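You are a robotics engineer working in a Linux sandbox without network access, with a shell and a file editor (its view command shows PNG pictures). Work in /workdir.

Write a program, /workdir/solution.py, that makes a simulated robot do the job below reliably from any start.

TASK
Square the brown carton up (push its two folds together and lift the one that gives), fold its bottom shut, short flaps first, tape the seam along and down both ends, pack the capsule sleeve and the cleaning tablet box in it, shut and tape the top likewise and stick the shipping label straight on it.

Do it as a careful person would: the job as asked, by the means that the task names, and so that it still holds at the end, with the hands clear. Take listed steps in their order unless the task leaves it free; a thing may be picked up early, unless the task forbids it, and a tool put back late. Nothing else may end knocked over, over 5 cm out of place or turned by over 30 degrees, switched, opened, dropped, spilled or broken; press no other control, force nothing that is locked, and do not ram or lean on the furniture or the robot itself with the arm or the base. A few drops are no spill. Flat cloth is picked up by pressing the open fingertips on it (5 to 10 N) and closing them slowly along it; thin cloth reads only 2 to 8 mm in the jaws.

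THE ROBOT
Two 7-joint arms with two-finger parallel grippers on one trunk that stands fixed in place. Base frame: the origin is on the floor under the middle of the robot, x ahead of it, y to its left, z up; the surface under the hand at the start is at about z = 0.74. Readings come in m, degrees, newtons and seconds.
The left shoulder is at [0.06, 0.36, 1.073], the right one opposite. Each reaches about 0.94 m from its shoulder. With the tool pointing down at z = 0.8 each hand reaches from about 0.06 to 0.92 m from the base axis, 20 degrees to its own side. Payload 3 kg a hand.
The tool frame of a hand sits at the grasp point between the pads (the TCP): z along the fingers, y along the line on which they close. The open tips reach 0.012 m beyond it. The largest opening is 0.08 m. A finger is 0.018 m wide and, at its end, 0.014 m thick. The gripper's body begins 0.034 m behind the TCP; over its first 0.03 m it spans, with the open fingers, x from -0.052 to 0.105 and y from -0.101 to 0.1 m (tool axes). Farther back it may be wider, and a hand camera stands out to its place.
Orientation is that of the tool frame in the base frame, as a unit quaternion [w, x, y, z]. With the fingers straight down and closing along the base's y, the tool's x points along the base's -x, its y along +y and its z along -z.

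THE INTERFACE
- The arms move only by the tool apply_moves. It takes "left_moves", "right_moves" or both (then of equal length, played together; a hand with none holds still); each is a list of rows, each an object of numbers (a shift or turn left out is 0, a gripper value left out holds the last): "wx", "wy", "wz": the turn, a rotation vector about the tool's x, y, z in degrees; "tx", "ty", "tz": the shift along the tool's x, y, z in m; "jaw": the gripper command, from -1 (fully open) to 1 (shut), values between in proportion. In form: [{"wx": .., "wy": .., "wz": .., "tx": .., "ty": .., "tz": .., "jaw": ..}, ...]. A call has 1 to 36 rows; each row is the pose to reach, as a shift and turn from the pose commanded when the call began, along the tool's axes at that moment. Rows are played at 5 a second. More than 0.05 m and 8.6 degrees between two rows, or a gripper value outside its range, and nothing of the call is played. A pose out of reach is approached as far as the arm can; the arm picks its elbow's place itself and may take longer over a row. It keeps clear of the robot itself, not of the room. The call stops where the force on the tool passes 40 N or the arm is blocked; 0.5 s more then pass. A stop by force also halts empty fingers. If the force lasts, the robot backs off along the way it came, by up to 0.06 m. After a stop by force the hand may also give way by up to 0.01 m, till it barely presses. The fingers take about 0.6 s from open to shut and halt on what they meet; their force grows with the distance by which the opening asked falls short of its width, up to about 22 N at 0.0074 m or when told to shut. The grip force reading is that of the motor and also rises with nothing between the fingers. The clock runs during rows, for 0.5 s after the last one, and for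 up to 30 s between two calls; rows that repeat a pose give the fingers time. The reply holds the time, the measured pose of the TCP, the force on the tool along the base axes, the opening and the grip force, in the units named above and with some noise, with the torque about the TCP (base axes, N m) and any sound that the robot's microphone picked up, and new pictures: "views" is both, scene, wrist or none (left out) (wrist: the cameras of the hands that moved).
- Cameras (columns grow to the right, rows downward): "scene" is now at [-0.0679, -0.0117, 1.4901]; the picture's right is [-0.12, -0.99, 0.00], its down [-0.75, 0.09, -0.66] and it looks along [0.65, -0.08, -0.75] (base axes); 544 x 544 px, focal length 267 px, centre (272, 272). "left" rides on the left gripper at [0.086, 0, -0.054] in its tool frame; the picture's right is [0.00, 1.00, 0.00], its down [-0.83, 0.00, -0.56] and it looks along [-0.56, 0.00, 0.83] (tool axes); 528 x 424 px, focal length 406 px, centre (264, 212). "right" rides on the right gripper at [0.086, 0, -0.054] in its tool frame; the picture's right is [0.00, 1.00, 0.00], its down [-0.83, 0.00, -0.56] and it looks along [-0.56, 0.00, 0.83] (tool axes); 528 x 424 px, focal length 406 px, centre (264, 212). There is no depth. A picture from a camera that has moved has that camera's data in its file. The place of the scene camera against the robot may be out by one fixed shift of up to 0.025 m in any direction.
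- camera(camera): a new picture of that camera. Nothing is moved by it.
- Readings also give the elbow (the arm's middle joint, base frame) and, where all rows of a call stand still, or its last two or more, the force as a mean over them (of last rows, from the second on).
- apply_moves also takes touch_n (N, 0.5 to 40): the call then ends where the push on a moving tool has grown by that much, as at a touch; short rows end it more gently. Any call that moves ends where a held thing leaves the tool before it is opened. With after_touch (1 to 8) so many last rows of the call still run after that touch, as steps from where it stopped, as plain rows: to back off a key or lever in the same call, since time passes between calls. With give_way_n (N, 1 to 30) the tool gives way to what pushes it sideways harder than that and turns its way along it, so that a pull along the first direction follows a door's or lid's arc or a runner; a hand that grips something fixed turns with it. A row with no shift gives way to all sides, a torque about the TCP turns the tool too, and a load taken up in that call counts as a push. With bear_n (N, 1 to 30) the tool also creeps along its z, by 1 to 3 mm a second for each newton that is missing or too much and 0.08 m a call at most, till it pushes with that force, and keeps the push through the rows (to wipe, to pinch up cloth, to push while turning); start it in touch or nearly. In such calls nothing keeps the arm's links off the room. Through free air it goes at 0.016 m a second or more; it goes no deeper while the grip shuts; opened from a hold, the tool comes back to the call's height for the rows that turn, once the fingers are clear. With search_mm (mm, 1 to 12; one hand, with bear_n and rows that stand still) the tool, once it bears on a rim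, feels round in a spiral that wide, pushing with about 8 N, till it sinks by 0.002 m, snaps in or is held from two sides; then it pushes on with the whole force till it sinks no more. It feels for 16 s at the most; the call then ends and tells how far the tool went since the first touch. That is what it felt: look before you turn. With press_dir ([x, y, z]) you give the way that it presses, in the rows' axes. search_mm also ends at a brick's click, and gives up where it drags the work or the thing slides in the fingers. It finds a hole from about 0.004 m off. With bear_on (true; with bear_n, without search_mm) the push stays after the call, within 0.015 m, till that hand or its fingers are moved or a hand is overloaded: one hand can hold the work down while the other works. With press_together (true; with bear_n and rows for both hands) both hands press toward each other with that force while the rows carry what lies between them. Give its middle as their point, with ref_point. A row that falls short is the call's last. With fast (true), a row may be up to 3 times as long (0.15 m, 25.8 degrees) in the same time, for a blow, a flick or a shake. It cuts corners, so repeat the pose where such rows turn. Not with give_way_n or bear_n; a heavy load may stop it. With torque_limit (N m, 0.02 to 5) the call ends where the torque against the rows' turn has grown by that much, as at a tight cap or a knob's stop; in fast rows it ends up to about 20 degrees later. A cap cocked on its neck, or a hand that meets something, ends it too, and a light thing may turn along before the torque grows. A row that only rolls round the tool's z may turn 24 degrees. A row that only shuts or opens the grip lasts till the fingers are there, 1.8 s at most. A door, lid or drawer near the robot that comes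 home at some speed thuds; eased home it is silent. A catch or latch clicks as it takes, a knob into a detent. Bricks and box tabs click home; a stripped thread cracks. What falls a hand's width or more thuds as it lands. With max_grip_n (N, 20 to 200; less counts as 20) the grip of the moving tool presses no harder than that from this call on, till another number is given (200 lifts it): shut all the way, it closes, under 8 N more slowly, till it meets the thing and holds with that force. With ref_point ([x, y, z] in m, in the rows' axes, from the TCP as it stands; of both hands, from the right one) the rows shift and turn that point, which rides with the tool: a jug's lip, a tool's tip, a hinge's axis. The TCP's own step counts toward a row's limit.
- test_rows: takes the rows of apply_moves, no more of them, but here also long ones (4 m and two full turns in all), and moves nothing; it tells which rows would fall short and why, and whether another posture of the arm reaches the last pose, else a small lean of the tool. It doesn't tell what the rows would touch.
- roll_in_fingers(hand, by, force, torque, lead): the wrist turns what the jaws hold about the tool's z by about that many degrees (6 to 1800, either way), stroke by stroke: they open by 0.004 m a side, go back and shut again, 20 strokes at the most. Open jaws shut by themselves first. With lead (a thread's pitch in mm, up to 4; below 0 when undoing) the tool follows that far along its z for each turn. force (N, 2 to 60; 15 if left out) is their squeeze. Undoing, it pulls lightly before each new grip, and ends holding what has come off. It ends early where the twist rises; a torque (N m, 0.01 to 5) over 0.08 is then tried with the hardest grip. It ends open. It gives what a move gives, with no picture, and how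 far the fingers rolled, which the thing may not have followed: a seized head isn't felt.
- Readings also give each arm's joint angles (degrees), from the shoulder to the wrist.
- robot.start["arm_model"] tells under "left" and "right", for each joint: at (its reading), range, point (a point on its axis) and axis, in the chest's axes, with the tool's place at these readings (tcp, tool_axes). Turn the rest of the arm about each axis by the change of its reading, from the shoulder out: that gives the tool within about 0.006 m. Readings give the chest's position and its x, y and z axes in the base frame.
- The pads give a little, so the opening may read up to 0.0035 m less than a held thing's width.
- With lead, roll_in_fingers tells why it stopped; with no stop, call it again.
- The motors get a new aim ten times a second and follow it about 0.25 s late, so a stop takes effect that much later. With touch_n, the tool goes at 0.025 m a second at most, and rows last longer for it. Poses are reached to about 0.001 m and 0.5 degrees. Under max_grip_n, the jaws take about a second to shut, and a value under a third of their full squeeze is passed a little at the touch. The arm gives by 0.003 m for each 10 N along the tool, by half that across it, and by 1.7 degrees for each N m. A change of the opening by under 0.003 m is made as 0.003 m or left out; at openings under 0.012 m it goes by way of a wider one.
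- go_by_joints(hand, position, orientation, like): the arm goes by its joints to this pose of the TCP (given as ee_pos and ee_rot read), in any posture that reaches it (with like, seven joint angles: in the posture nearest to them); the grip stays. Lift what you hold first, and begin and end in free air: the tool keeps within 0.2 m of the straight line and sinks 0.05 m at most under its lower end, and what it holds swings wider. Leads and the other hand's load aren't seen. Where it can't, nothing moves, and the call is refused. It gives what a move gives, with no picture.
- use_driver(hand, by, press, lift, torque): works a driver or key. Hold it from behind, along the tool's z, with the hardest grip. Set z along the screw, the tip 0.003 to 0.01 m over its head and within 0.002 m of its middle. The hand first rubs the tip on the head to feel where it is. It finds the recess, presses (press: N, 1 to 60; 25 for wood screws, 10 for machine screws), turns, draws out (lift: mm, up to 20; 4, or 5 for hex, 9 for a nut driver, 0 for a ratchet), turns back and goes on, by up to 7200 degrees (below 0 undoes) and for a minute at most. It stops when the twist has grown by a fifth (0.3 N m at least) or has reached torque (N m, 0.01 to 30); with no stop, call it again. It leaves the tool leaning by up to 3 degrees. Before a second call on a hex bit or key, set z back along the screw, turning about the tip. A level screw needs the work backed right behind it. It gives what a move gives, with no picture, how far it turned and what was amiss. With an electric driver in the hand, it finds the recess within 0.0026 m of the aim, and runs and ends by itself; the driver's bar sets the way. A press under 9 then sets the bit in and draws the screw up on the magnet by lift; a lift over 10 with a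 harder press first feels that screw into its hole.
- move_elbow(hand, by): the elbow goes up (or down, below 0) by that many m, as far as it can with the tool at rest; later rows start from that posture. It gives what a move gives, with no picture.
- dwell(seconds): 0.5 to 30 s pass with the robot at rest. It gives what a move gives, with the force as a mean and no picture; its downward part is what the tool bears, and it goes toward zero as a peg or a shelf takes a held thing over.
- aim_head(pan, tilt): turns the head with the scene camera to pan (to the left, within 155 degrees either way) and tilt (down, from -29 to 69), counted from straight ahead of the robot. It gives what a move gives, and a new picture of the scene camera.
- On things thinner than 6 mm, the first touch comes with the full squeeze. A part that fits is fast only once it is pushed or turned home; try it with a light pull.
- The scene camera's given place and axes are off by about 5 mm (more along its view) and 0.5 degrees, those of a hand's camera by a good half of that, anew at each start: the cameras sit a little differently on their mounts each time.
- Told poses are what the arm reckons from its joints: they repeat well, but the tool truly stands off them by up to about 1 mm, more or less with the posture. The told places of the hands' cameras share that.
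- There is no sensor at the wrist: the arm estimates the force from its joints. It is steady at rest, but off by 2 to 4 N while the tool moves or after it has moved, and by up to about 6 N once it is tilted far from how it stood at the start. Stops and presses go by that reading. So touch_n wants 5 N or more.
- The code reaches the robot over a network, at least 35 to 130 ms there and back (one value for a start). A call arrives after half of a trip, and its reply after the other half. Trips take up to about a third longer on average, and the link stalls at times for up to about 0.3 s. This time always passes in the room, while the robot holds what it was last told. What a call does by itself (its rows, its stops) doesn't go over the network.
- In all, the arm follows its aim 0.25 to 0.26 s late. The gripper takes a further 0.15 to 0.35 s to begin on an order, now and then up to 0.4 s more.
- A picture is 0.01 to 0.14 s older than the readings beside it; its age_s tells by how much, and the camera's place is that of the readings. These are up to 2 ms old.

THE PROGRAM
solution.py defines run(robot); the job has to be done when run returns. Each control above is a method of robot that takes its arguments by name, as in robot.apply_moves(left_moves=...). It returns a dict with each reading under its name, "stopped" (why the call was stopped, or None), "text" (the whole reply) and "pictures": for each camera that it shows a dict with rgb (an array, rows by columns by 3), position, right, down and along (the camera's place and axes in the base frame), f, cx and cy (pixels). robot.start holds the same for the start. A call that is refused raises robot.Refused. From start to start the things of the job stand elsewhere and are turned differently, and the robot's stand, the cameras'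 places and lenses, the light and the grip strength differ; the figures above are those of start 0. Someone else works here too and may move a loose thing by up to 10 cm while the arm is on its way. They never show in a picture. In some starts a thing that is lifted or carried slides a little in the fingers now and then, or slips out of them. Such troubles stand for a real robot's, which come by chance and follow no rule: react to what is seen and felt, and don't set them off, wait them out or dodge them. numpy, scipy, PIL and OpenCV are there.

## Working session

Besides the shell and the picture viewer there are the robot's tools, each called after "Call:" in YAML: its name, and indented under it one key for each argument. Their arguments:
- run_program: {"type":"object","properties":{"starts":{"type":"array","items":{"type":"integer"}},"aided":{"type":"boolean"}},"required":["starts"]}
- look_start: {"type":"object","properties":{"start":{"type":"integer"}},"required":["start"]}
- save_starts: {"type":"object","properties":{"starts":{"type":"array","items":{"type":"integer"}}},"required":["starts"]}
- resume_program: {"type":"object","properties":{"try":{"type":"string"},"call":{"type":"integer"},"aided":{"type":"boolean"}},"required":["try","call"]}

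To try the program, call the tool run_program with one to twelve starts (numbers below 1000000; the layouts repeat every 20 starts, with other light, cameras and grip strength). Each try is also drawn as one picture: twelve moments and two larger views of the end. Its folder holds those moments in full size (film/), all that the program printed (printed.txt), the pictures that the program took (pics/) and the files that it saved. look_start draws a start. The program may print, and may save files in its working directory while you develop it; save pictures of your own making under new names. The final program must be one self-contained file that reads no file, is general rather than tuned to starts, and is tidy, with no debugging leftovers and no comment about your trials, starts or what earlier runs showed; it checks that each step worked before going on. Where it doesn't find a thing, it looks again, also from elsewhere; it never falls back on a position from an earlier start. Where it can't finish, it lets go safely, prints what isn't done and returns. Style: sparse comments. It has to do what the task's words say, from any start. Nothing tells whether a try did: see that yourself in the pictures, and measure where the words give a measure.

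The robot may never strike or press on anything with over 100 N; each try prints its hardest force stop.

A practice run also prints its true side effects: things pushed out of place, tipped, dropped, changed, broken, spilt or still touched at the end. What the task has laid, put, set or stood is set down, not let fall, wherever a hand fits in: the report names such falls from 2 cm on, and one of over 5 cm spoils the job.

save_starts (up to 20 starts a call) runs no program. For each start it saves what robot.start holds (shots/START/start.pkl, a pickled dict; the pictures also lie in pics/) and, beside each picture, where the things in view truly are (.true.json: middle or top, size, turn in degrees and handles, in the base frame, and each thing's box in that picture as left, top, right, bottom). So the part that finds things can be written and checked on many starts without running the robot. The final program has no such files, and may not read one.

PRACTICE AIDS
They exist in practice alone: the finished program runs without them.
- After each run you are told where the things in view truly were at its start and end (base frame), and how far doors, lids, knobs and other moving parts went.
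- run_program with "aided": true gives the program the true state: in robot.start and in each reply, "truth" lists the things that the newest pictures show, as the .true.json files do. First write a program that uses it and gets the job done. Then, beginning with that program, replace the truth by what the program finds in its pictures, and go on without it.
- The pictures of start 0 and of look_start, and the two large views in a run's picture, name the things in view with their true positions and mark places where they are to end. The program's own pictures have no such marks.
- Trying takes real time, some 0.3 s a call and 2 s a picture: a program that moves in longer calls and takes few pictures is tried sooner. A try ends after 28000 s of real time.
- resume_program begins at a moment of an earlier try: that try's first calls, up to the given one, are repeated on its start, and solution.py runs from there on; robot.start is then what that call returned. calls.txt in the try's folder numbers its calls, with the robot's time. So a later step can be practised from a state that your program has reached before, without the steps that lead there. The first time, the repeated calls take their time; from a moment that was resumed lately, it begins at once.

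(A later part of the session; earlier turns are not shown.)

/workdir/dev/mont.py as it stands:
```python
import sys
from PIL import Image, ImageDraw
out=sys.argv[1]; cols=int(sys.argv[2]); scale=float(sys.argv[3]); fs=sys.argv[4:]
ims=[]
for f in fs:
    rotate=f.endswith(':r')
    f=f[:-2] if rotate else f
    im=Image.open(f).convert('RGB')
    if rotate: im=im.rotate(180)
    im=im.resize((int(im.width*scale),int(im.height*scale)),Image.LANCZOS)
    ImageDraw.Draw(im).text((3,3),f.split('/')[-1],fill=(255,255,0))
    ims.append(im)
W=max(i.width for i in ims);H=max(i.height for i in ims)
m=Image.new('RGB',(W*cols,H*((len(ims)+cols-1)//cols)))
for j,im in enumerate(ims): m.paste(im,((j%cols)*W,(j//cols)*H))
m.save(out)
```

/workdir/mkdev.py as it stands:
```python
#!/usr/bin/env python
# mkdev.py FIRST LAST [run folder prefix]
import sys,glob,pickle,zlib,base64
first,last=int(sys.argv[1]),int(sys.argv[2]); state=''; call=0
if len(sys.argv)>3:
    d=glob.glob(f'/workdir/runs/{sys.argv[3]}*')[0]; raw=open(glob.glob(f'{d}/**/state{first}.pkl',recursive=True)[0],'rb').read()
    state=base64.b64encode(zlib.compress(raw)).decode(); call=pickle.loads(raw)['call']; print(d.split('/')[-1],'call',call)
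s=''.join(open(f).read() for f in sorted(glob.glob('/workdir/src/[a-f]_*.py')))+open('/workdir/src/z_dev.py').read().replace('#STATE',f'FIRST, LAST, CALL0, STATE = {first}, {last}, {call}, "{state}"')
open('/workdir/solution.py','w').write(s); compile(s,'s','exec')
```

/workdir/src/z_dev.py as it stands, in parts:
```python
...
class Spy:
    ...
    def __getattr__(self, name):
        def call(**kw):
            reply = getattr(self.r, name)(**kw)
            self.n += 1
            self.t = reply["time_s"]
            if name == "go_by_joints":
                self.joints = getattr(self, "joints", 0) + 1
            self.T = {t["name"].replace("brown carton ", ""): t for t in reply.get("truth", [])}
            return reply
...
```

```bash
cd /workdir && cat src/e_plan.py
```

```text
HAND_POINTS = np.vstack([block((-0.022, 0.022), np.linspace(-0.1, 0.1, 7), (-0.036, -0.07, -0.11)),
                         block((0.05, 0.08, 0.108), (-0.013, 0.013), (-0.05, -0.082)),
                         block([-0.052], (-0.016, 0.016), (-0.043, -0.08)), disc(0, 0, 0.05, (-0.15, -0.22))[::3]])
CORNER, CELL, CELLS = V(0.15, -0.75, TABLE), 0.01, (80, 140, 32)
GRID = CORNER + CELL * np.moveaxis(np.indices(CELLS), 0, -1)
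BODIES = {GUN: [block((-0.06, 0.09), (-0.012, 0.015), (TABLE, TABLE + 0.045)), disc(0.13, 0.026, 0.054, (TABLE, TABLE + 0.058)),
                block((0.17, 0.247), (-0.045, -0.005), (TABLE, TABLE + 0.058))],
          LABEL: feeder_shape(), CARTON: flat_shape(), **{name: goods_shape(name) for name in SIZE}}


def hand_points(poses, gap=0.0):
    points = np.vstack([HAND_POINTS, block((-0.009, 0.009), (-gap / 2 - 0.014, gap / 2 + 0.014), (0.012, -0.015))])
    return np.vstack([p + points @ r.T for p, r in poses])


def filled(corners, step=0.04):
    low, high = corners.min(0), corners.max(0)
    return block(*(np.linspace(a, b, int((b - a) / step) + 2) for a, b in zip(low, high)))


def solid(parts, place):
    taken = np.zeros(CELLS, bool)
    for part in parts:
        outline, foot = np.int32(16 * (placed(part, place) - CORNER)[:, 1::-1] / CELL), np.zeros(CELLS[:2], np.uint8)
        cv2.fillConvexPoly(foot, cv2.convexHull(outline), 1, shift=4)
        taken |= (foot[..., None] > 0) & (GRID[..., 2] <= part[:, 2].max())
    return taken


def traced(points):
    taken, cells = np.zeros(CELLS, bool), np.int32(np.round((points - CORNER) / CELL))
    taken[tuple(cells[np.all((cells >= 0) & (cells < CELLS), axis=1)].T)] = True
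    return taken


class Room:
    """Tells how far points keep from the cells that are taken."""

    def __init__(self, *taken):
        taken = np.any(taken, axis=0)
        self.distance = CELL * (ndimage.distance_transform_edt(~taken) - ndimage.distance_transform_edt(taken))

    def clearance(self, points):
        return ndimage.map_coordinates(self.distance, ((points - CORNER) / CELL).T, order=1, mode="nearest").min()


def clutter(views, places):
    """The cells taken by things that are not part of the job. These are taken to rise backward from their foot."""
    ground, bare, covered = GRID[:, :, 0], np.zeros(CELLS[:2], bool), np.zeros(CELLS[:2], bool)
    for view in views:
        known = np.any([view.draw(BODIES[name], place) for name, place in places.items()], axis=0)
        in_sight = (cv2.dilate(np.uint8(known), np.ones((15, 15))) == 0) & view.over_table & ~view.fingers
        bare |= view.sample(view.table * view.over_table, ground) > 0.5
        covered |= view.sample(in_sight, ground) > 0.99
    covered = ndimage.binary_closing(ndimage.binary_opening(covered & ~bare, np.ones((2, 2))), np.ones((1, 19))) & ~bare
    height = np.zeros(CELLS[:2])
    for i in range(1, CELLS[0]):
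        height[i] = covered[i] * np.clip(height[i - 1] + 1.4 * CELL, 0.025, 0.27)
    return covered[..., None] & (GRID[..., 2] - TABLE <= height[..., None])


def part_way(a, b, k):
    return np.asarray(a) + (np.asarray(b) - a) * k


def lying_place(bench):
    return V(bench[0] + 0.025, bench[1], 0)


def squaring_sweep(flat):
    hands = hand_points([square_pose(h, a, -0.012 * (a < 5)) for h in HANDS for a in (2, 20, 45, 70, 105)], 0.02)
    return placed(np.vstack([hands, filled(block((-0.121, 0.121), (-0.17, 0.17), [TABLE + 0.005]))]), flat)


def flip_sweep(flip):
    """The points that the hands and the carton take up in a quarter turn, for several shares of it."""
    before, after = flip[:2]
    body = filled(block((-0.121, 0.121), (-HALF[1], HALF[1]), (-0.07, 0.07)), 0.07)
    if before != LYING:
        body = body[body[:, 0] > -0.07] @ rot(Y, 90).T
    elif after == UPRIGHT:
        body = body[body[:, 0] < 0.07]
    sweep = {}
    for k in (0, 0.3, 0.7, 1):
        poses = [flip_pose(h, flip, k, 0.01 * (0 < k < 1), out) for h in HANDS for out in ([0] if 0 < k < 1 else (0, 0.022))]
        height = TABLE + (before - TABLE) * np.cos(k * np.pi / 2) + (after - TABLE) * np.sin(k * np.pi / 2)
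        sweep[k] = np.vstack([hand_points(poses), body @ rot(Y, 90 * k).T + height * Z])
    return sweep


FLIP_SWEEPS = [flip_sweep(flip) for flip in FLIPS]
BENCH_SWEEP = np.vstack([
    hand_points([short_pose(h, UPRIGHT, a, 0.015 * (a == 0)) for h in HANDS for a in (0, 60, 100, 139)], 0.08),
    hand_points([long_pose(h, UPRIGHT, a) for h in HANDS for a in (-80, -10, 30, 92)], 0.06),
    hand_points([spread_pose(h, UPRIGHT, a) for h in HANDS for a in (60, 115)], 0.06),
    hand_points([hold_pose(UPRIGHT, y, 0) for y in (-0.065, 0.04)] + [gun_pose(UPRIGHT, 0.138, -0.05)]),
    filled(block((-0.03, 0.03), (0.1, 0.18), (UPRIGHT - 0.01, UPRIGHT + 0.05)))])
OPEN_CARTON = [block((-0.14, 0.14), (-HALF[1], HALF[1]), (TABLE, UPRIGHT + 0.09)),
               block((-HALF[0], HALF[0]), (-0.11, 0.11), (TABLE, UPRIGHT + 0.12))]


def turning_sweep(number, start, end):
    return np.vstack([placed(points, part_way(start, end, k)) for k, points in FLIP_SWEEPS[number].items()])


def bench_sweep(bench):
    lying = lying_place(bench)
    return np.vstack([placed(BENCH_SWEEP, bench), turning_sweep(1, bench, lying), turning_sweep(2, lying, bench)])


def opening_sweep(start, flat, bench):
    outline = filled(block((-0.121, 0.121), (-0.17, 0.17), [TABLE + 0.005]))
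    slide = [placed(outline, part_way(start, flat, k)) for k in (0.5, 0.75)] if np.any(start != flat) else []
    return np.vstack([squaring_sweep(flat), turning_sweep(0, flat, bench), *slide])


def lack(room, points, wanted=0.025):
    return max(0.0, wanted - room.clearance(points))


def choose_bench(fixed, goods, edge):
    """Where the carton stands to be shut: the right arm must reach behind its left end, and not be folded up."""
    def cost(bench):
        x, y, yaw = bench
        sweep = bench_sweep(bench)
        stretch = max(0, x - 0.43 + 0.7 * (y + 0.085))
        return (lack(fixed, sweep) + 0.1 * lack(goods, sweep) + 0.6 * stretch + 0.3 * max(0, 0.43 - x)
                + max(0, edge + 0.095 - x) + 0.0004 * abs(yaw + 2) + 0.02 * abs(y + 0.1))

    return min(block(np.arange(0.42, 0.47, 0.005), np.arange(-0.17, -0.045, 0.01), (-8, -5, -2, 1, 4)), key=cost)


def choose_flat(fixed, goods, edge, start, bench):
    """Where the flat carton is squared up: where it lies, if there is room and the elbows allow it."""
    def cost(flat):
        x, y, yaw = flat
        sweep = opening_sweep(start, flat, bench)
        folded = max(0, 0.405 + 0.0045 * abs(yaw - 2 + 40 * min(0, y)) - x)
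        overhang = max(0, edge + 0.085 + 0.0017 * abs(yaw) - x)
        moved = 0.003 * np.any(flat != start) + 0.02 * np.linalg.norm((flat - start) * (1, 1, 0.002))
        return lack(fixed, sweep) + 0.1 * lack(goods, sweep, 0.015) + 0.3 * folded + overhang + 0.3 * max(0, y - 0.04) + moved

    return min([start, *block(np.arange(0.4, 0.505, 0.015), np.arange(-0.18, 0.07, 0.015), range(-15, 21, 5))], key=cost)


def grasp_points(name, roll):
    pose = grasp_pose(name, roll)
    return hand_points([pose, shifted(pose, 0.05 * Z)], SIZE[name][1] + 0.022)


def grasps(name, place, room):
    """The ways to take a thing, the roomiest first: (lack of room, hand, its place seen from the held end, roll)."""
    ways = [(lack(room, placed(grasp_points(name, roll), end), 0.02) + 0.0003 * abs(roll) + 0.03 * max(0, -SIDE[h] * (end[1] + 0.08)),
             h, end, roll) for end in (place, place + V(0, 0, 180)) for roll in (0, 14, -14) for h in HANDS]
    return sorted(ways, key=lambda way: way[0])


def parking_places(name, h, start, others, later, swept, edge):
    """Places out of the carton's way from which this hand can take the thing again, the best first."""
    body, hand = filled(BODIES[name][0], 0.03), grasp_points(name, 0)
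    rated = []
    for place in block(np.arange(0.3, 0.76, 0.02), SIDE[h] * np.arange(-0.16, 0.45, 0.02), range(-180, 180, 30)):
        points = placed(body, place)
        if points[:, 0].min() > edge + 0.015 and others.clearance(points) > 0.01:
            cost = lack(swept, points, 0.03) + lack(others, points) + lack(later, placed(hand, place), 0.03)
            rated.append((cost + 0.01 * np.linalg.norm(place[:2] - start[:2]) + 2e-5 * abs(wrap(place[2] - start[2])), place))
    return [place for _, place in sorted(rated, key=lambda item: item[0])]
```

```bash
cd /workdir && cat src/f_job.py
```

```text
SAFE = 1.07
SHAPES = {CARTON: flat_shape, GUN: gun_shape, LABEL: label_shape,
          SLEEVE: lambda: goods_shape(SLEEVE), TABLETS: lambda: goods_shape(TABLETS)}


class Job:
    def __init__(self, robot):
        self.robot, self.bot = robot, Bot(robot)
        self.lenses = {camera: Lens() for camera in (L, R, "scene")}
        self.places, self.edge, self.clutter, self.bench = {}, 0.0, None, None

    def picture(self, camera):
        return self.robot.camera(camera=camera)["pictures"][camera]

    def view(self, camera):
        return View(self.picture(camera), self.lenses[camera], self.edge)

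    def home(self):
        self.bot.enter({h: [HOME[h]] for h in HANDS}, {h: 0.08 for h in HANDS})

    def search(self, name, shape, views):
        """Looks for a thing in these views and, while it isn't found, from other places."""
        lookouts = [(L, V(0.5, 0.0, TABLE)), (R, V(0.55, -0.3, TABLE)), (L, V(0.55, 0.3, TABLE)), (R, V(0.65, -0.05, TABLE))]
        while True:
            match, place = max((view.search(name, shape) for view in views), key=lambda result: result[0])
            if match > 0.5:
                return place
            if not lookouts:
                raise Failed(f"the {name} wasn't found")
            views = [self.look(*lookouts.pop(0), 0.55)]

    def look(self, h, target, distance, lean=20):
        self.bot.enter({**{other: [HOME[other]] for other in HANDS if other != h}, h: [view_pose(h, target, distance, lean)]}, {h: 0.08})
        return self.view(h)

    def locate(self, name, h, shape=None, extra=()):
        """A close look at a thing. Gives its place, then the values of the shape's arguments."""
        shape, place = shape or SHAPES[name], self.places[name]
        for lean in (20, 20, 30, 12):
            corners = placed(np.vstack(shape(*extra)), place)
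            middle, span = (corners.max(0) + corners.min(0)) / 2, np.ptp(corners, axis=0)
            view = self.look(h, middle, 0.25 + 0.5 * span[2] + 0.3 * span[1], lean)
            fitted, match = view.fit(name, shape, [(*place, *extra)], (0.016, 0.016, 6, *[12] * len(extra)))
            self.note(name, fitted, match)
            if match > 0.7 and np.linalg.norm(fitted[:2] - place[:2]) < 0.04:
                self.places[name] = fitted[:3]
                return fitted
            place = fitted[:3] if match > 0.7 else self.search(name, lambda: shape(*extra), [view])
        raise Failed(f"the {name} doesn't look as it should")

    def note(self, *a):
        pass

    def room(self, *names, extra=()):
        return Room(self.clutter, *extra, *(solid(BODIES[name], self.places[name]) for name in names if name in self.places))

    def both(self, place, pose, values, gap=None):
        self.bot.play({h: [on(place, pose(h, v)) for v in values] for h in HANDS}, {h: gap for h in HANDS})

    def approach(self, routes, gaps):
        """Brings the hands down from above to the first poses of their routes."""
        self.bot.enter({h: [raised(poses[0], SAFE), *poses] for h, poses in routes.items()}, gaps)
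        self.bot.move_all({h: poses[:1] for h, poses in routes.items()}, gaps)

    def survey(self):
        self.home()
        pictures = {}
        for h in HANDS:
            pictures[h] = self.picture(h)
            if self.lenses[h].calibrate(pictures[h], self.bot.gap(h)) < 0.4:
                self.bot.jaws(h, 0.05)
                self.lenses[h].calibrate(self.picture(h), self.bot.gap(h))
        starts = sum((View(pictures[h], self.lenses[h]).table_starts() for h in HANDS), [])
        if len(starts) < 5:
            raise Failed("the table's edge wasn't found")
        self.edge = float(np.percentile(starts, 25))
        views = [View(pictures[h], self.lenses[h], self.edge) for h in HANDS]
        self.places = {name: self.search(name, shape, views) for name, shape in SHAPES.items()}
        self.clutter = clutter(views, self.places)
        self.bench = choose_bench(self.room(GUN, LABEL), self.room(*SIZE), self.edge)

    def choose_flat(self):
        return choose_flat(self.room(GUN, LABEL), self.room(*SIZE), self.edge, self.places[CARTON], self.bench)

    def make_room(self):
        flat = self.choose_flat()
        gun = placed(hand_points([(GUN_GRIP + (TABLE + 0.029) * Z, GUN_TOOL)], 0.05), self.places[GUN])
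        swept = Room(traced(np.vstack([bench_sweep(self.bench), opening_sweep(self.places[CARTON], flat, self.bench), gun])))
        for name in SIZE:
            rest = [other for other in self.places if other not in (name, CARTON)]
            later, now = self.room(*rest, extra=[solid(OPEN_CARTON, self.bench)]), self.room(*rest, CARTON)
            in_the_way = swept.clearance(placed(filled(BODIES[name][0], 0.03), self.places[name])) < 0.012
            if in_the_way or grasps(name, self.places[name], later)[0][0] > 0.012:
                self.park(name, now, later, swept)

    def park(self, name, now, later, swept):
        h = self.take_goods(name, now)
        arm, joints = self.bot.arms[h], np.radians(self.bot.last[h + "_joint angles"])
        for place in parking_places(name, h, self.places[name], now, later, swept, self.edge)[:60]:
            pose = on(place, grasp_pose(name))
            if arm.follow([self.bot.aim[h], shifted(pose, 0.13 * Z), pose], joints)[0] > 8:
                break
        else:
            raise Failed(f"there is no room for the {name}")
        self.bot.move(h, shifted(pose, 0.13 * Z), shifted(pose, 0.02 * Z))
        self.check_held(name, h)
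        self.bot.move(h, pose, step=0.01)
        self.bot.jaws(h, SIZE[name][1] + 0.02)
        self.bot.move(h, shifted(pose, 0.05 * Z), raised(pose, 1.0))
        self.places[name] = place

    def check_held(self, name, h):
        if self.bot.gap(h) < {GUN: 0.015}.get(name, 0.025):
            raise Failed(f"the {name} slipped out")

    def take_goods(self, name, room, onward=lambda h: []):
        width = SIZE[name][1]
        self.locate(name, L if self.places[name][1] > -0.08 else R)
        for _, h, place, roll in grasps(name, self.places[name], room):
            pose, lifted = on(place, grasp_pose(name, roll)), shifted(on(place, grasp_pose(name)), 0.13 * Z)
            if self.bot.arms[h].posture([raised(pose, SAFE), pose, lifted])[1] > 8:
                break
        else:
            raise Failed(f"the {name} is out of reach")
        self.bot.enter({other: [HOME[other]] for other in HANDS if other != h})
        self.approach({h: [shifted(pose, 0.05 * Z), pose, lifted]}, {h: width + 0.022})
        self.bot.move(h, pose, step=0.02)
        self.bot.jaws(h, width - 0.005)
        self.bot.move(h, shifted(pose, 0.02 * Z), lifted)
        self.check_held(name, h)
        self.places[name] = place
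        return h

    def slide_carton(self):
        for _ in range(4):
            start = self.locate(CARTON, L)
            flat = self.choose_flat()
            if np.linalg.norm((flat - start) * (1, 1, 0.003)) < 0.012:
                return
            h = L if start[1] + flat[1] > -0.1 else R
            press = [touch(V(0, 0, TABLE + z), down(), -Z, 0.08) for z in (0.03, 0.0035)]
            self.bot.enter({other: [HOME[other]] for other in HANDS if other != h})
            self.approach({h: [on(start, press[0]), on(flat, press[1])]}, {h: 0.08})
            self.bot.creep(h, on(start, press[1]))
            self.bot.play({h: path(self.bot.aim[h], [on(flat, press[1])], 0.008, 2)})
            self.bot.move(h, on(flat, press[0]), raised(on(flat, press[0]), 0.95))
            self.places[CARTON] = flat
        self.locate(CARTON, L)

    def square(self):
        bot, place = self.bot, self.places[CARTON]
        K = axes(place)[1]
        outside = {h: shifted(on(place, square_pose(h, 2)), K @ Y * SIDE[h] * 0.012) for h in HANDS}
        self.approach({h: [shifted(outside[h], 0.012 * Z), *(on(place, square_pose(h, a)) for a in (45, 90))] for h in (R, L)},
                      {L: 0.0, R: 0.046})
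        bot.creep(L, shifted(outside[L], -0.006 * Z), step=0.002, touch_n=6)
        error = bot.pose(L)[0][2] + 0.0015 - outside[L][0][2]
        self.note("table", error, bot.last["stopped"])
        error = np.clip(error, -0.002, 0.003) * Z

        def pose(h, a, press=0.003):
            return shifted(square_pose(h, a, push, press), error * (h == L))

        bot.move_all({L: [shifted(outside[L], error)], R: [outside[R]]}, step=0.005)
        push, rest = 0.0, bot.force(R)
        bot.creep(L, on(place, pose(L, 2)))
        for push in steps(-0.003, 0.03, 0.003):
            bot.creep(R, on(place, pose(R, 2)))
            if (rest - bot.force(R)) @ K @ Y > 18:
                break
        self.note("push", push, rest - bot.force(R))
        self.both(place, pose, steps(2, 131, 4))
        bot.dwell(25)
        bot.play({R: [on(place, pose(R, a, 0.001)) for a in steps(131, 92, 4)]})
        bot.creep(R, shifted(bot.aim[R], K @ V(0, -0.012, 0.008)), step=0.002)
        bot.move_all({h: [shifted(bot.aim[h], K @ V(0, SIDE[h] * 0.03, 0.1))] for h in HANDS})
        self.places[CARTON] = place + (*K[:2, 1] * 0.01, 0)
        lean = self.locate(CARTON, L, tube_shape, [0])[3]
        if abs(lean) > 10:
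            raise Failed("the carton isn't square")

    def flip(self, number, end):
        flip, start = FLIPS[number], self.places[CARTON]

        def pose(h, k, lift=0.0, out=-0.002):
            return on(part_way(start, end, k), flip_pose(h, flip, k, lift, out))

        def play(values):
            self.bot.play({h: [pose(h, *v) for v in values] for h in HANDS})

        self.approach({h: [pose(h, 0, 0.08, 0.045), pose(h, 0), pose(h, 0.3, 0.015), pose(h, 0.6, 0.015), pose(h, 1)] for h in (R, L)},
                      {h: 0.0 for h in HANDS})
        self.bot.move_all({h: [pose(h, 0, 0, 0.0185)] for h in HANDS})
        rest = {h: self.bot.force(h) for h in HANDS}
        play([(0, 0, out) for out in (0.0125, 0.0075, 0.0035, 0.0015, 0, -0.002, -0.002)])
        self.note("squeeze", *(self.bot.force(h) - rest[h] for h in HANDS))
        play([(0, lift) for lift in (0.002, 0.006, 0.011, 0.015)] + [(k * k * (3 - 2 * k), 0.015) for k in steps(0, 1, 1 / 25)]
             + [(1, lift) for lift in (0.011, 0.007, 0.004, 0.002, 0.0005, 0)])
        self.note("down", *(self.bot.force(h) - rest[h] for h in HANDS))
        play([(1, 0, out) for out in (0.0005, 0.0035, 0.0115, 0.0215)] + [(1, up, 0.0215 + up / 4) for up in steps(0, 0.16, 0.04)])
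        self.places[CARTON] = V(*end)

    def stand_upside_down(self):
        self.flip(0, self.bench)
        self.locate(CARTON, L, lambda: box_shape(UPSIDE_DOWN, 0, 0))

    def turn_upright(self):
        self.locate(CARTON, L, lambda: box_shape(UPSIDE_DOWN))
        self.flip(1, lying_place(self.bench))
        self.locate(CARTON, L, lambda: tube_shape(0, HALF[2]))
        self.flip(2, self.bench)
        self.locate(CARTON, L, lambda: box_shape(UPRIGHT, 0, 0))

    def bend(self, pose, start, limit, back, gap, hold, hover=0.015):
        """Both hands bend two opposite flaps together, so that the carton stays put."""
        place = self.places[CARTON]
        self.approach({h: [on(place, shifted(pose(h, start, hover), 0.03 * Z)), *(on(place, pose(h, a)) for a in (start, 10, 90, limit))]
                       for h in (R, L)}, {h: gap for h in HANDS})
        self.bot.move_all({h: [on(place, pose(h, start, hover))] for h in HANDS}, step=0.015)
        rest = {h: self.bot.force(h) for h in HANDS}
        self.both(place, lambda h, off: pose(h, start, off), hover * V(0.66, 0.33, 0.13, 0))
        self.both(place, pose, [*steps(start, -10, 4)] * (start < -10) + [*steps(max(start, -10), 40, 2.8), *steps(40, limit, 4.5)])
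        self.note("bent", *(self.bot.force(h) - rest[h] for h in HANDS))
        self.bot.dwell(hold)
        self.both(place, pose, steps(limit, back, 5))
        return axes(place)[1]

    def fold_short_flaps(self, z):
        K = self.bend(lambda h, a, off=0.0: short_pose(h, z, a, off), 0, 152 if z == UPSIDE_DOWN else 139, 65, 0.08, 25)
        self.bot.move_all({h: [shifted(self.bot.aim[h], K @ V(0, SIDE[h] * 0.05, 0.13))] for h in HANDS})
        self.locate(CARTON, L, lambda long: box_shape(z, 85, long), [0 if z == UPSIDE_DOWN else -60])

    def fold_long_flaps(self, z):
        K = self.bend(lambda h, a, off=0.0: long_pose(h, z, a, off), 0 if z == UPSIDE_DOWN else -75, 92, 30, 0.06, 20)
        self.bot.move_all({h: [shifted(self.bot.aim[h], K @ V(-SIDE[h] * 0.03, 0, 0.1))] for h in HANDS})
        self.locate(CARTON, L, lambda: box_shape(z, 88, 48))

    def spread_flaps(self):
        self.bend(lambda h, a, off=0.0: spread_pose(h, UPRIGHT, a, off), 0, 115, 45, 0.06, 3, 0.008)
        self.bot.move_all({h: [shifted(self.bot.aim[h], 0.1 * Z)] for h in HANDS})
        self.locate(CARTON, L, lambda long: box_shape(UPRIGHT, 0, long), [-60])

    def hold(self, z, along):
        bot, place = self.bot, self.places[CARTON]
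        bot.enter({L: [on(place, hold_pose(z, along, 0.13))]}, like=(52, 15, 3, 131, 5, 0, -8))
        bot.move(L, on(place, hold_pose(z, along, 0.055)), gap=0.08)
        rest = bot.force(L)
        bot.creep(L, on(place, hold_pose(z, along, 0.02)), gap=0.08)
        bot.creep(L, on(place, hold_pose(z, along, -0.004)), gap=0.06)
        self.note("hold", bot.force(L) - rest)

    def gun_grip(self):
        pose = on(self.places[GUN], (GUN_GRIP + (TABLE + 0.029) * Z, GUN_TOOL))
        return pose, shifted(pose, 0.04 * Z), shifted(pose, V(0.05, 0, 0.24))

    def take_gun(self):
        pose, above, high = self.gun_grip()
        self.bot.enter({R: [high, above, pose]}, {R: 0.05})
        self.bot.move(R, above, gap=0.05)
        self.bot.move(R, pose, step=0.02)
        self.bot.jaws(R, 0.0)
        self.bot.move(R, above, high)
        self.check_held(GUN, R)

    def return_gun(self):
        pose, above, high = self.gun_grip()
        self.bot.move(R, high, above)
        self.bot.move(R, pose, step=0.01)
        self.bot.jaws(R, 0.05)
        self.bot.move(R, above, high)

    def tape(self, z):
        bot, end = self.bot, HALF[1]
        self.locate(GUN, R)
        bot.enter({R: [HOME[R]]})
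        self.hold(z, -0.065)
        self.take_gun()
        place = self.places[CARTON]

        def roll(points):
            bot.play({R: [on(place, gun_pose(z, *point)) for point in points]})
            self.note("roll", points[-1], bot.force(R) - rest, bot.heard[-40:])

        bot.move(R, *(on(place, pose) for pose in gun_detour(z)))
        self.check_held(GUN, R)
        bot.move(R, on(place, gun_pose(z, end + 0.022, -0.05)), step=0.005)
        rest, bot.heard = bot.force(R), ""
        roll([(end + out, -0.05) for out in steps(0.022, 0.001, 0.002)])
        roll([(end + 0.001, up) for up in steps(-0.05, 0, 0.005)]
             + [(end + np.interp(up, (0, 0.014), (0.001, 0.003)), up) for up in steps(0, 0.014, 0.003)])
        roll([(end - s, np.interp(s, (0.01, 0.02), (0.014, 0.0095))) for s in steps(-0.003, 0.035, 0.003)])
        if "rip" not in bot.heard:
            raise Failed("the tape didn't take")
        bot.creep(L, on(place, hold_pose(z, -0.065, 0.02)), step=0.005)
        bot.move(L, on(place, shifted(hold_pose(z, -0.05, 0.04), -0.11 * X)))
        roll([(end - s, 0.0095, np.interp(s, (0.04, 0.19), (-85, -141))) for s in steps(0.035, 0.2, 0.006)])
        bot.move(L, on(place, hold_pose(z, 0.04, 0.04)), on(place, hold_pose(z, 0.04, 0.008)))
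        bot.creep(L, on(place, hold_pose(z, 0.04, -0.003)))
        roll([(-end - 0.0095 * np.sin(a), 0.0095 * np.cos(a), -141) for a in np.radians(steps(-15, 75, 15))]
             + [(-end - np.interp(up, (-0.012, 0), (0.004, 0.009)), up, -141) for up in steps(0, -0.052, 0.005)])
        roll([(-end - out, -0.052, -141) for out in steps(0.004, 0.13, 0.008)])
        if "snap" not in bot.heard:
            raise Failed("the tape wasn't cut")
        bot.move_all({R: [on(place, gun_pose(z, -end - 0.13, 0.05, -110))], L: [on(place, hold_pose(z, 0.04, 0.1))]})
        self.return_gun()

    def pack(self, name, side):
        bot, place = self.bot, self.places[CARTON]
        h = self.take_goods(name, self.room(GUN, LABEL, *(other for other in SIZE if other != name), extra=[solid(OPEN_CARTON, place)]))
        joints, high = np.radians(bot.last[h + "_joint angles"]), raised(bot.aim[h], 1.03)
        end = max((-1, 1), key=lambda end: bot.arms[h].follow([high, *(on(place, pack_pose(side, end, z)) for z in (1.03, 0.82))], joints)[0])
        bot.move(h, high, on(place, pack_pose(side, end, 1.03)), on(place, pack_pose(side, end, 0.87)))
        self.check_held(name, h)
        bot.creep(h, on(place, pack_pose(side, end, 0.817)), step=0.005, touch_n=8)
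        self.note("packed", bot.pose(h)[0], bot.last["stopped"])
        bot.jaws(h, SIZE[name][1] + 0.006)
        bot.move(h, shifted(bot.aim[h], 0.03 * Z), raised(bot.aim[h], 1.0), step=0.025)
        del self.places[name]
        self.locate(CARTON, L, lambda long: box_shape(UPRIGHT, 0, long), [-60])

    def stick_label(self):
        bot = self.bot
        place = self.locate(CARTON, L, lambda: box_shape(UPRIGHT))
        label = self.locate(LABEL, L)
        bot.enter({L: [shifted(HOME[L], V(0.07, 0.27, 0))]})
        lifts = steps(0, 45, 7)
        pinch = [on(label, pinch_pose(V(-0.019, 0, LABEL_Z) - 0.025 * rot(Y, a) @ X)) for a in (0, *lifts)]
        back = shifted(pinch[0], -0.04 * pinch[0][1][:, 2])
        K = axes(label)[1]
        self.approach({R: [shifted(back, 0.04 * Z), pinch[0]]}, {R: 0.032})
        bot.move(R, back)
        bot.move(R, pinch[0], step=0.01)
        bot.play({R: pinch[1:] + pinch[-1:] * 5}, {R: [*np.interp(lifts, (0, 45), (0.032, 0.016))] + [0.0] * 5})
        bot.move(R, shifted(pinch[-1], K @ V(-0.015, 0, 0.03)), shifted(pinch[-1], K @ V(-0.03, 0, 0.16)), step=0.012)
        self.note("pinched", bot.gap(R))
        x = -0.03

        def lay(back, up):
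            return on(place, on((x, LABEL_HALF[0], 90), pinch_pose(V(-back, 0, UPRIGHT + HALF[2] + up))))

        bot.move(R, lay(0.06, 0.15), lay(0.058, 0.1), step=0.025)
        bot.enter({L: [on(place, wipe_pose(x, y, up, 22)) for y, up in ((0.11, 0.12), (0.035, 0), (-0.05, 0))]}, {L: 0.03})
        bot.creep(R, *(lay(*v) for v in ((0.058, 0.085), (0.063, 0.075), (0.08, 0.055), (0.091, 0.035), (0.094, 0.02))))
        bot.move(L, on(place, wipe_pose(x, 0.02, 0.02, 22)), gap=0.03)
        bot.creep(L, on(place, wipe_pose(x, 0.02, -0.004, 22)))
        bot.jaws(R, 0.012)
        bot.creep(R, shifted(bot.aim[R], -0.03 * axes(place)[1] @ Y), step=0.002)
        bot.move(R, shifted(bot.aim[R], axes(place)[1] @ V(0, -0.12, 0.1)))
        for y in (0.02, 0.047, 0.0, -0.02, -0.047):
            bot.creep(L, *(on(place, wipe_pose(x, y, up, 22)) for up in (0.006, -0.004, -0.004, 0.006)))
        bot.move(L, raised(bot.aim[L], 1.0))

    def steps(self):
        return [("look the table over", self.survey), ("make room", self.make_room), ("lay the carton ready", self.slide_carton),
                ("square the carton up", self.square), ("stand it on its top", self.stand_upside_down),
                ("fold the bottom's short flaps", lambda: self.fold_short_flaps(UPSIDE_DOWN)),
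                ("fold the bottom's long flaps", lambda: self.fold_long_flaps(UPSIDE_DOWN)),
                ("tape the bottom", lambda: self.tape(UPSIDE_DOWN)), ("turn the carton upright", self.turn_upright),
                ("spread the top flaps", self.spread_flaps),
                ("pack the capsule sleeve", lambda: self.pack(SLEEVE, 1)), ("pack the tablet box", lambda: self.pack(TABLETS, -1)),
                ("fold the top's short flaps", lambda: self.fold_short_flaps(UPRIGHT)),
                ("fold the top's long flaps", lambda: self.fold_long_flaps(UPRIGHT)),
                ("tape the top", lambda: self.tape(UPRIGHT)), ("stick the label on", self.stick_label), ("clear the hands", self.home)]
```

```bash
cd /workdir && sed -i 's/self.t = reply\["time_s"\]/self.t = reply.get("time_s", self.t)/' src/z_dev.py && sed -i 's/self.T = {t\["name"\].replace("brown carton ", ""): t for t in reply.get("truth", \[\])}/self.T = {t["name"].replace("brown carton ", ""): t for t in reply.get("truth", [])} or self.T/' src/z_dev.py && ./mkdev.py 0 1
```

```text
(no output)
```

Call:
run_program:
  starts: [1]
  aided: true

```text
start 1: the program ran to its end; ended at 4 s after 3 calls; force stops 0; side effects: none; picture: runs/076_start1/film.png
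truly, at the start (base frame, m): capsule sleeve middle [0.601, 0.11, 0.76], turned -64.0 degrees; brown carton inside top [0.351, 0.055, 0.813], turned -68.0 degrees; cleaning tablet box middle [0.61, -0.183, 0.757], turned -57.0 degrees; shipping label middle [0.474, 0.31, 0.815], turned -96.0 degrees; label feeder middle [0.5, 0.307, 0.777], turned -96.0 degrees; long dark post middle [0.565, 0.455, 0.832], turned -90.0 degrees; long dark post middle [0.565, 0.505, 0.832], turned -90.0 degrees; leaflet middle [0.801, -0.139, 0.873], turned -97.0 degrees; brass thumb nut middle [0.485, 0.46, 0.75], turned -90.0 degrees; brown carton back top flap middle [0.525, -0.025, 0.751], turned to 0.0 degrees (shut 90.0, open 0.0); brown carton left top flap middle [0.458, 0.131, 0.748], turned to 0.0 degrees (shut 90.0, open 0.0); short pale post middle [0.565, 0.555, 0.818], turned -90.0 degrees; brown carton front top flap middle [0.472, 0.104, 0.742], turned to 0.0 degrees (shut 90.0, open 0.0); brass thumb nut middle [0.485, 0.515, 0.75], turned -90.0 degrees; brown carton back wall middle [0.445, -0.058, 0.751], turned to 178.0 degrees (shut 90.0, open 0.0); post rack middle [0.565, 0.53, 0.758], turned -90.0 degrees
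truly, at the end (base frame, m): brown carton middle [0.392, 0.072, 0.742], turned -68.0 degrees; capsule sleeve middle [0.601, 0.11, 0.76], turned -64.0 degrees; brown carton inside top [0.351, 0.055, 0.813], turned -68.0 degrees; cleaning tablet box middle [0.61, -0.183, 0.757], turned -57.0 degrees; shipping label middle [0.474, 0.31, 0.815], turned -96.0 degrees
truly, parts that move: brown carton back top flap turns from 90 (shut) to 0 (open) degrees: 0 at the start, 0 to 0 on the way, 0 at the end; brown carton left top flap turns from 90 (shut) to 0 (open) degrees: 0 at the start, 0 to 0 on the way, 0 at the end; brown carton front top flap turns from 90 (shut) to 0 (open) degrees: 0 at the start, 0 to 0 on the way, 0 at the end; brown carton back wall turns from 90 (shut) to 0 (open) degrees: 178 at the start, 178 to 178 on the way, 178 at the end
0 look the table over t0 c0
  edge 0.230 bench [ 0.43 -0.07 -2.  ] flat [0.415 0.015 5.   ]
```

```bash
cd /workdir && ls runs/076_start1 runs/076_start1/pics && cat dev/v1.py && python dev/mont.py /tmp/m.png 2 1 runs/076_start1/pics/*.png
```

```text
runs/076_start1:
calls.txt
film
film.png
pics
printed.txt
solution.py
state0.pkl
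state1.pkl

runs/076_start1/pics:
000_left.json
000_left.png
000_right.json
000_right.png
000_scene.json
000_scene.png
002_left.json
002_left.png
003_right.json
003_right.png
import sys,pickle,time; sys.path.insert(0,'/workdir/dev')
for f in ('a_base.py','c_vision.py'): exec(open('/workdir/src/'+f).read())
from map import things
from PIL import Image
np.set_printoptions(precision=3,suppress=True,linewidth=170)
def true_places(i):
    T=things(i); out={}
    for n,k in (('capsule sleeve',SLEEVE),('cleaning tablet box',TABLETS)):
        if n in T: out[k]=V(*T[n]['centre'][:2],T[n]['yaw'])
    if 'shipping label' in T: t=T['shipping label']; out[LABEL]=V(*t['centre'][:2],wrap(t['yaw']+90,180))
    if 'red tape gun' in T: t=T['red tape gun']; out[GUN]=V(*t['handles'][0][:2],t['yaw'])
    if 'brown carton back wall' in T:
        t=T['brown carton back wall']; a=wrap(np.degrees(np.arctan2(t['axis'][1],t['axis'][0])),180)
        out[CARTON]=V(*(V(*t['centre'])+rot(Z,a)@V(0,0.07,0))[:2],a)
    elif 'brown carton' in T:
        t=T['brown carton']; a=wrap(t['yaw']+90,180); out[CARTON]=V(*(V(*t['centre'])+rot(Z,a)@V(0,-0.07,0))[:2],a)
    return out
def start(i): return pickle.load(open(f'/workdir/shots/{i}/start.pkl','rb'))
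```

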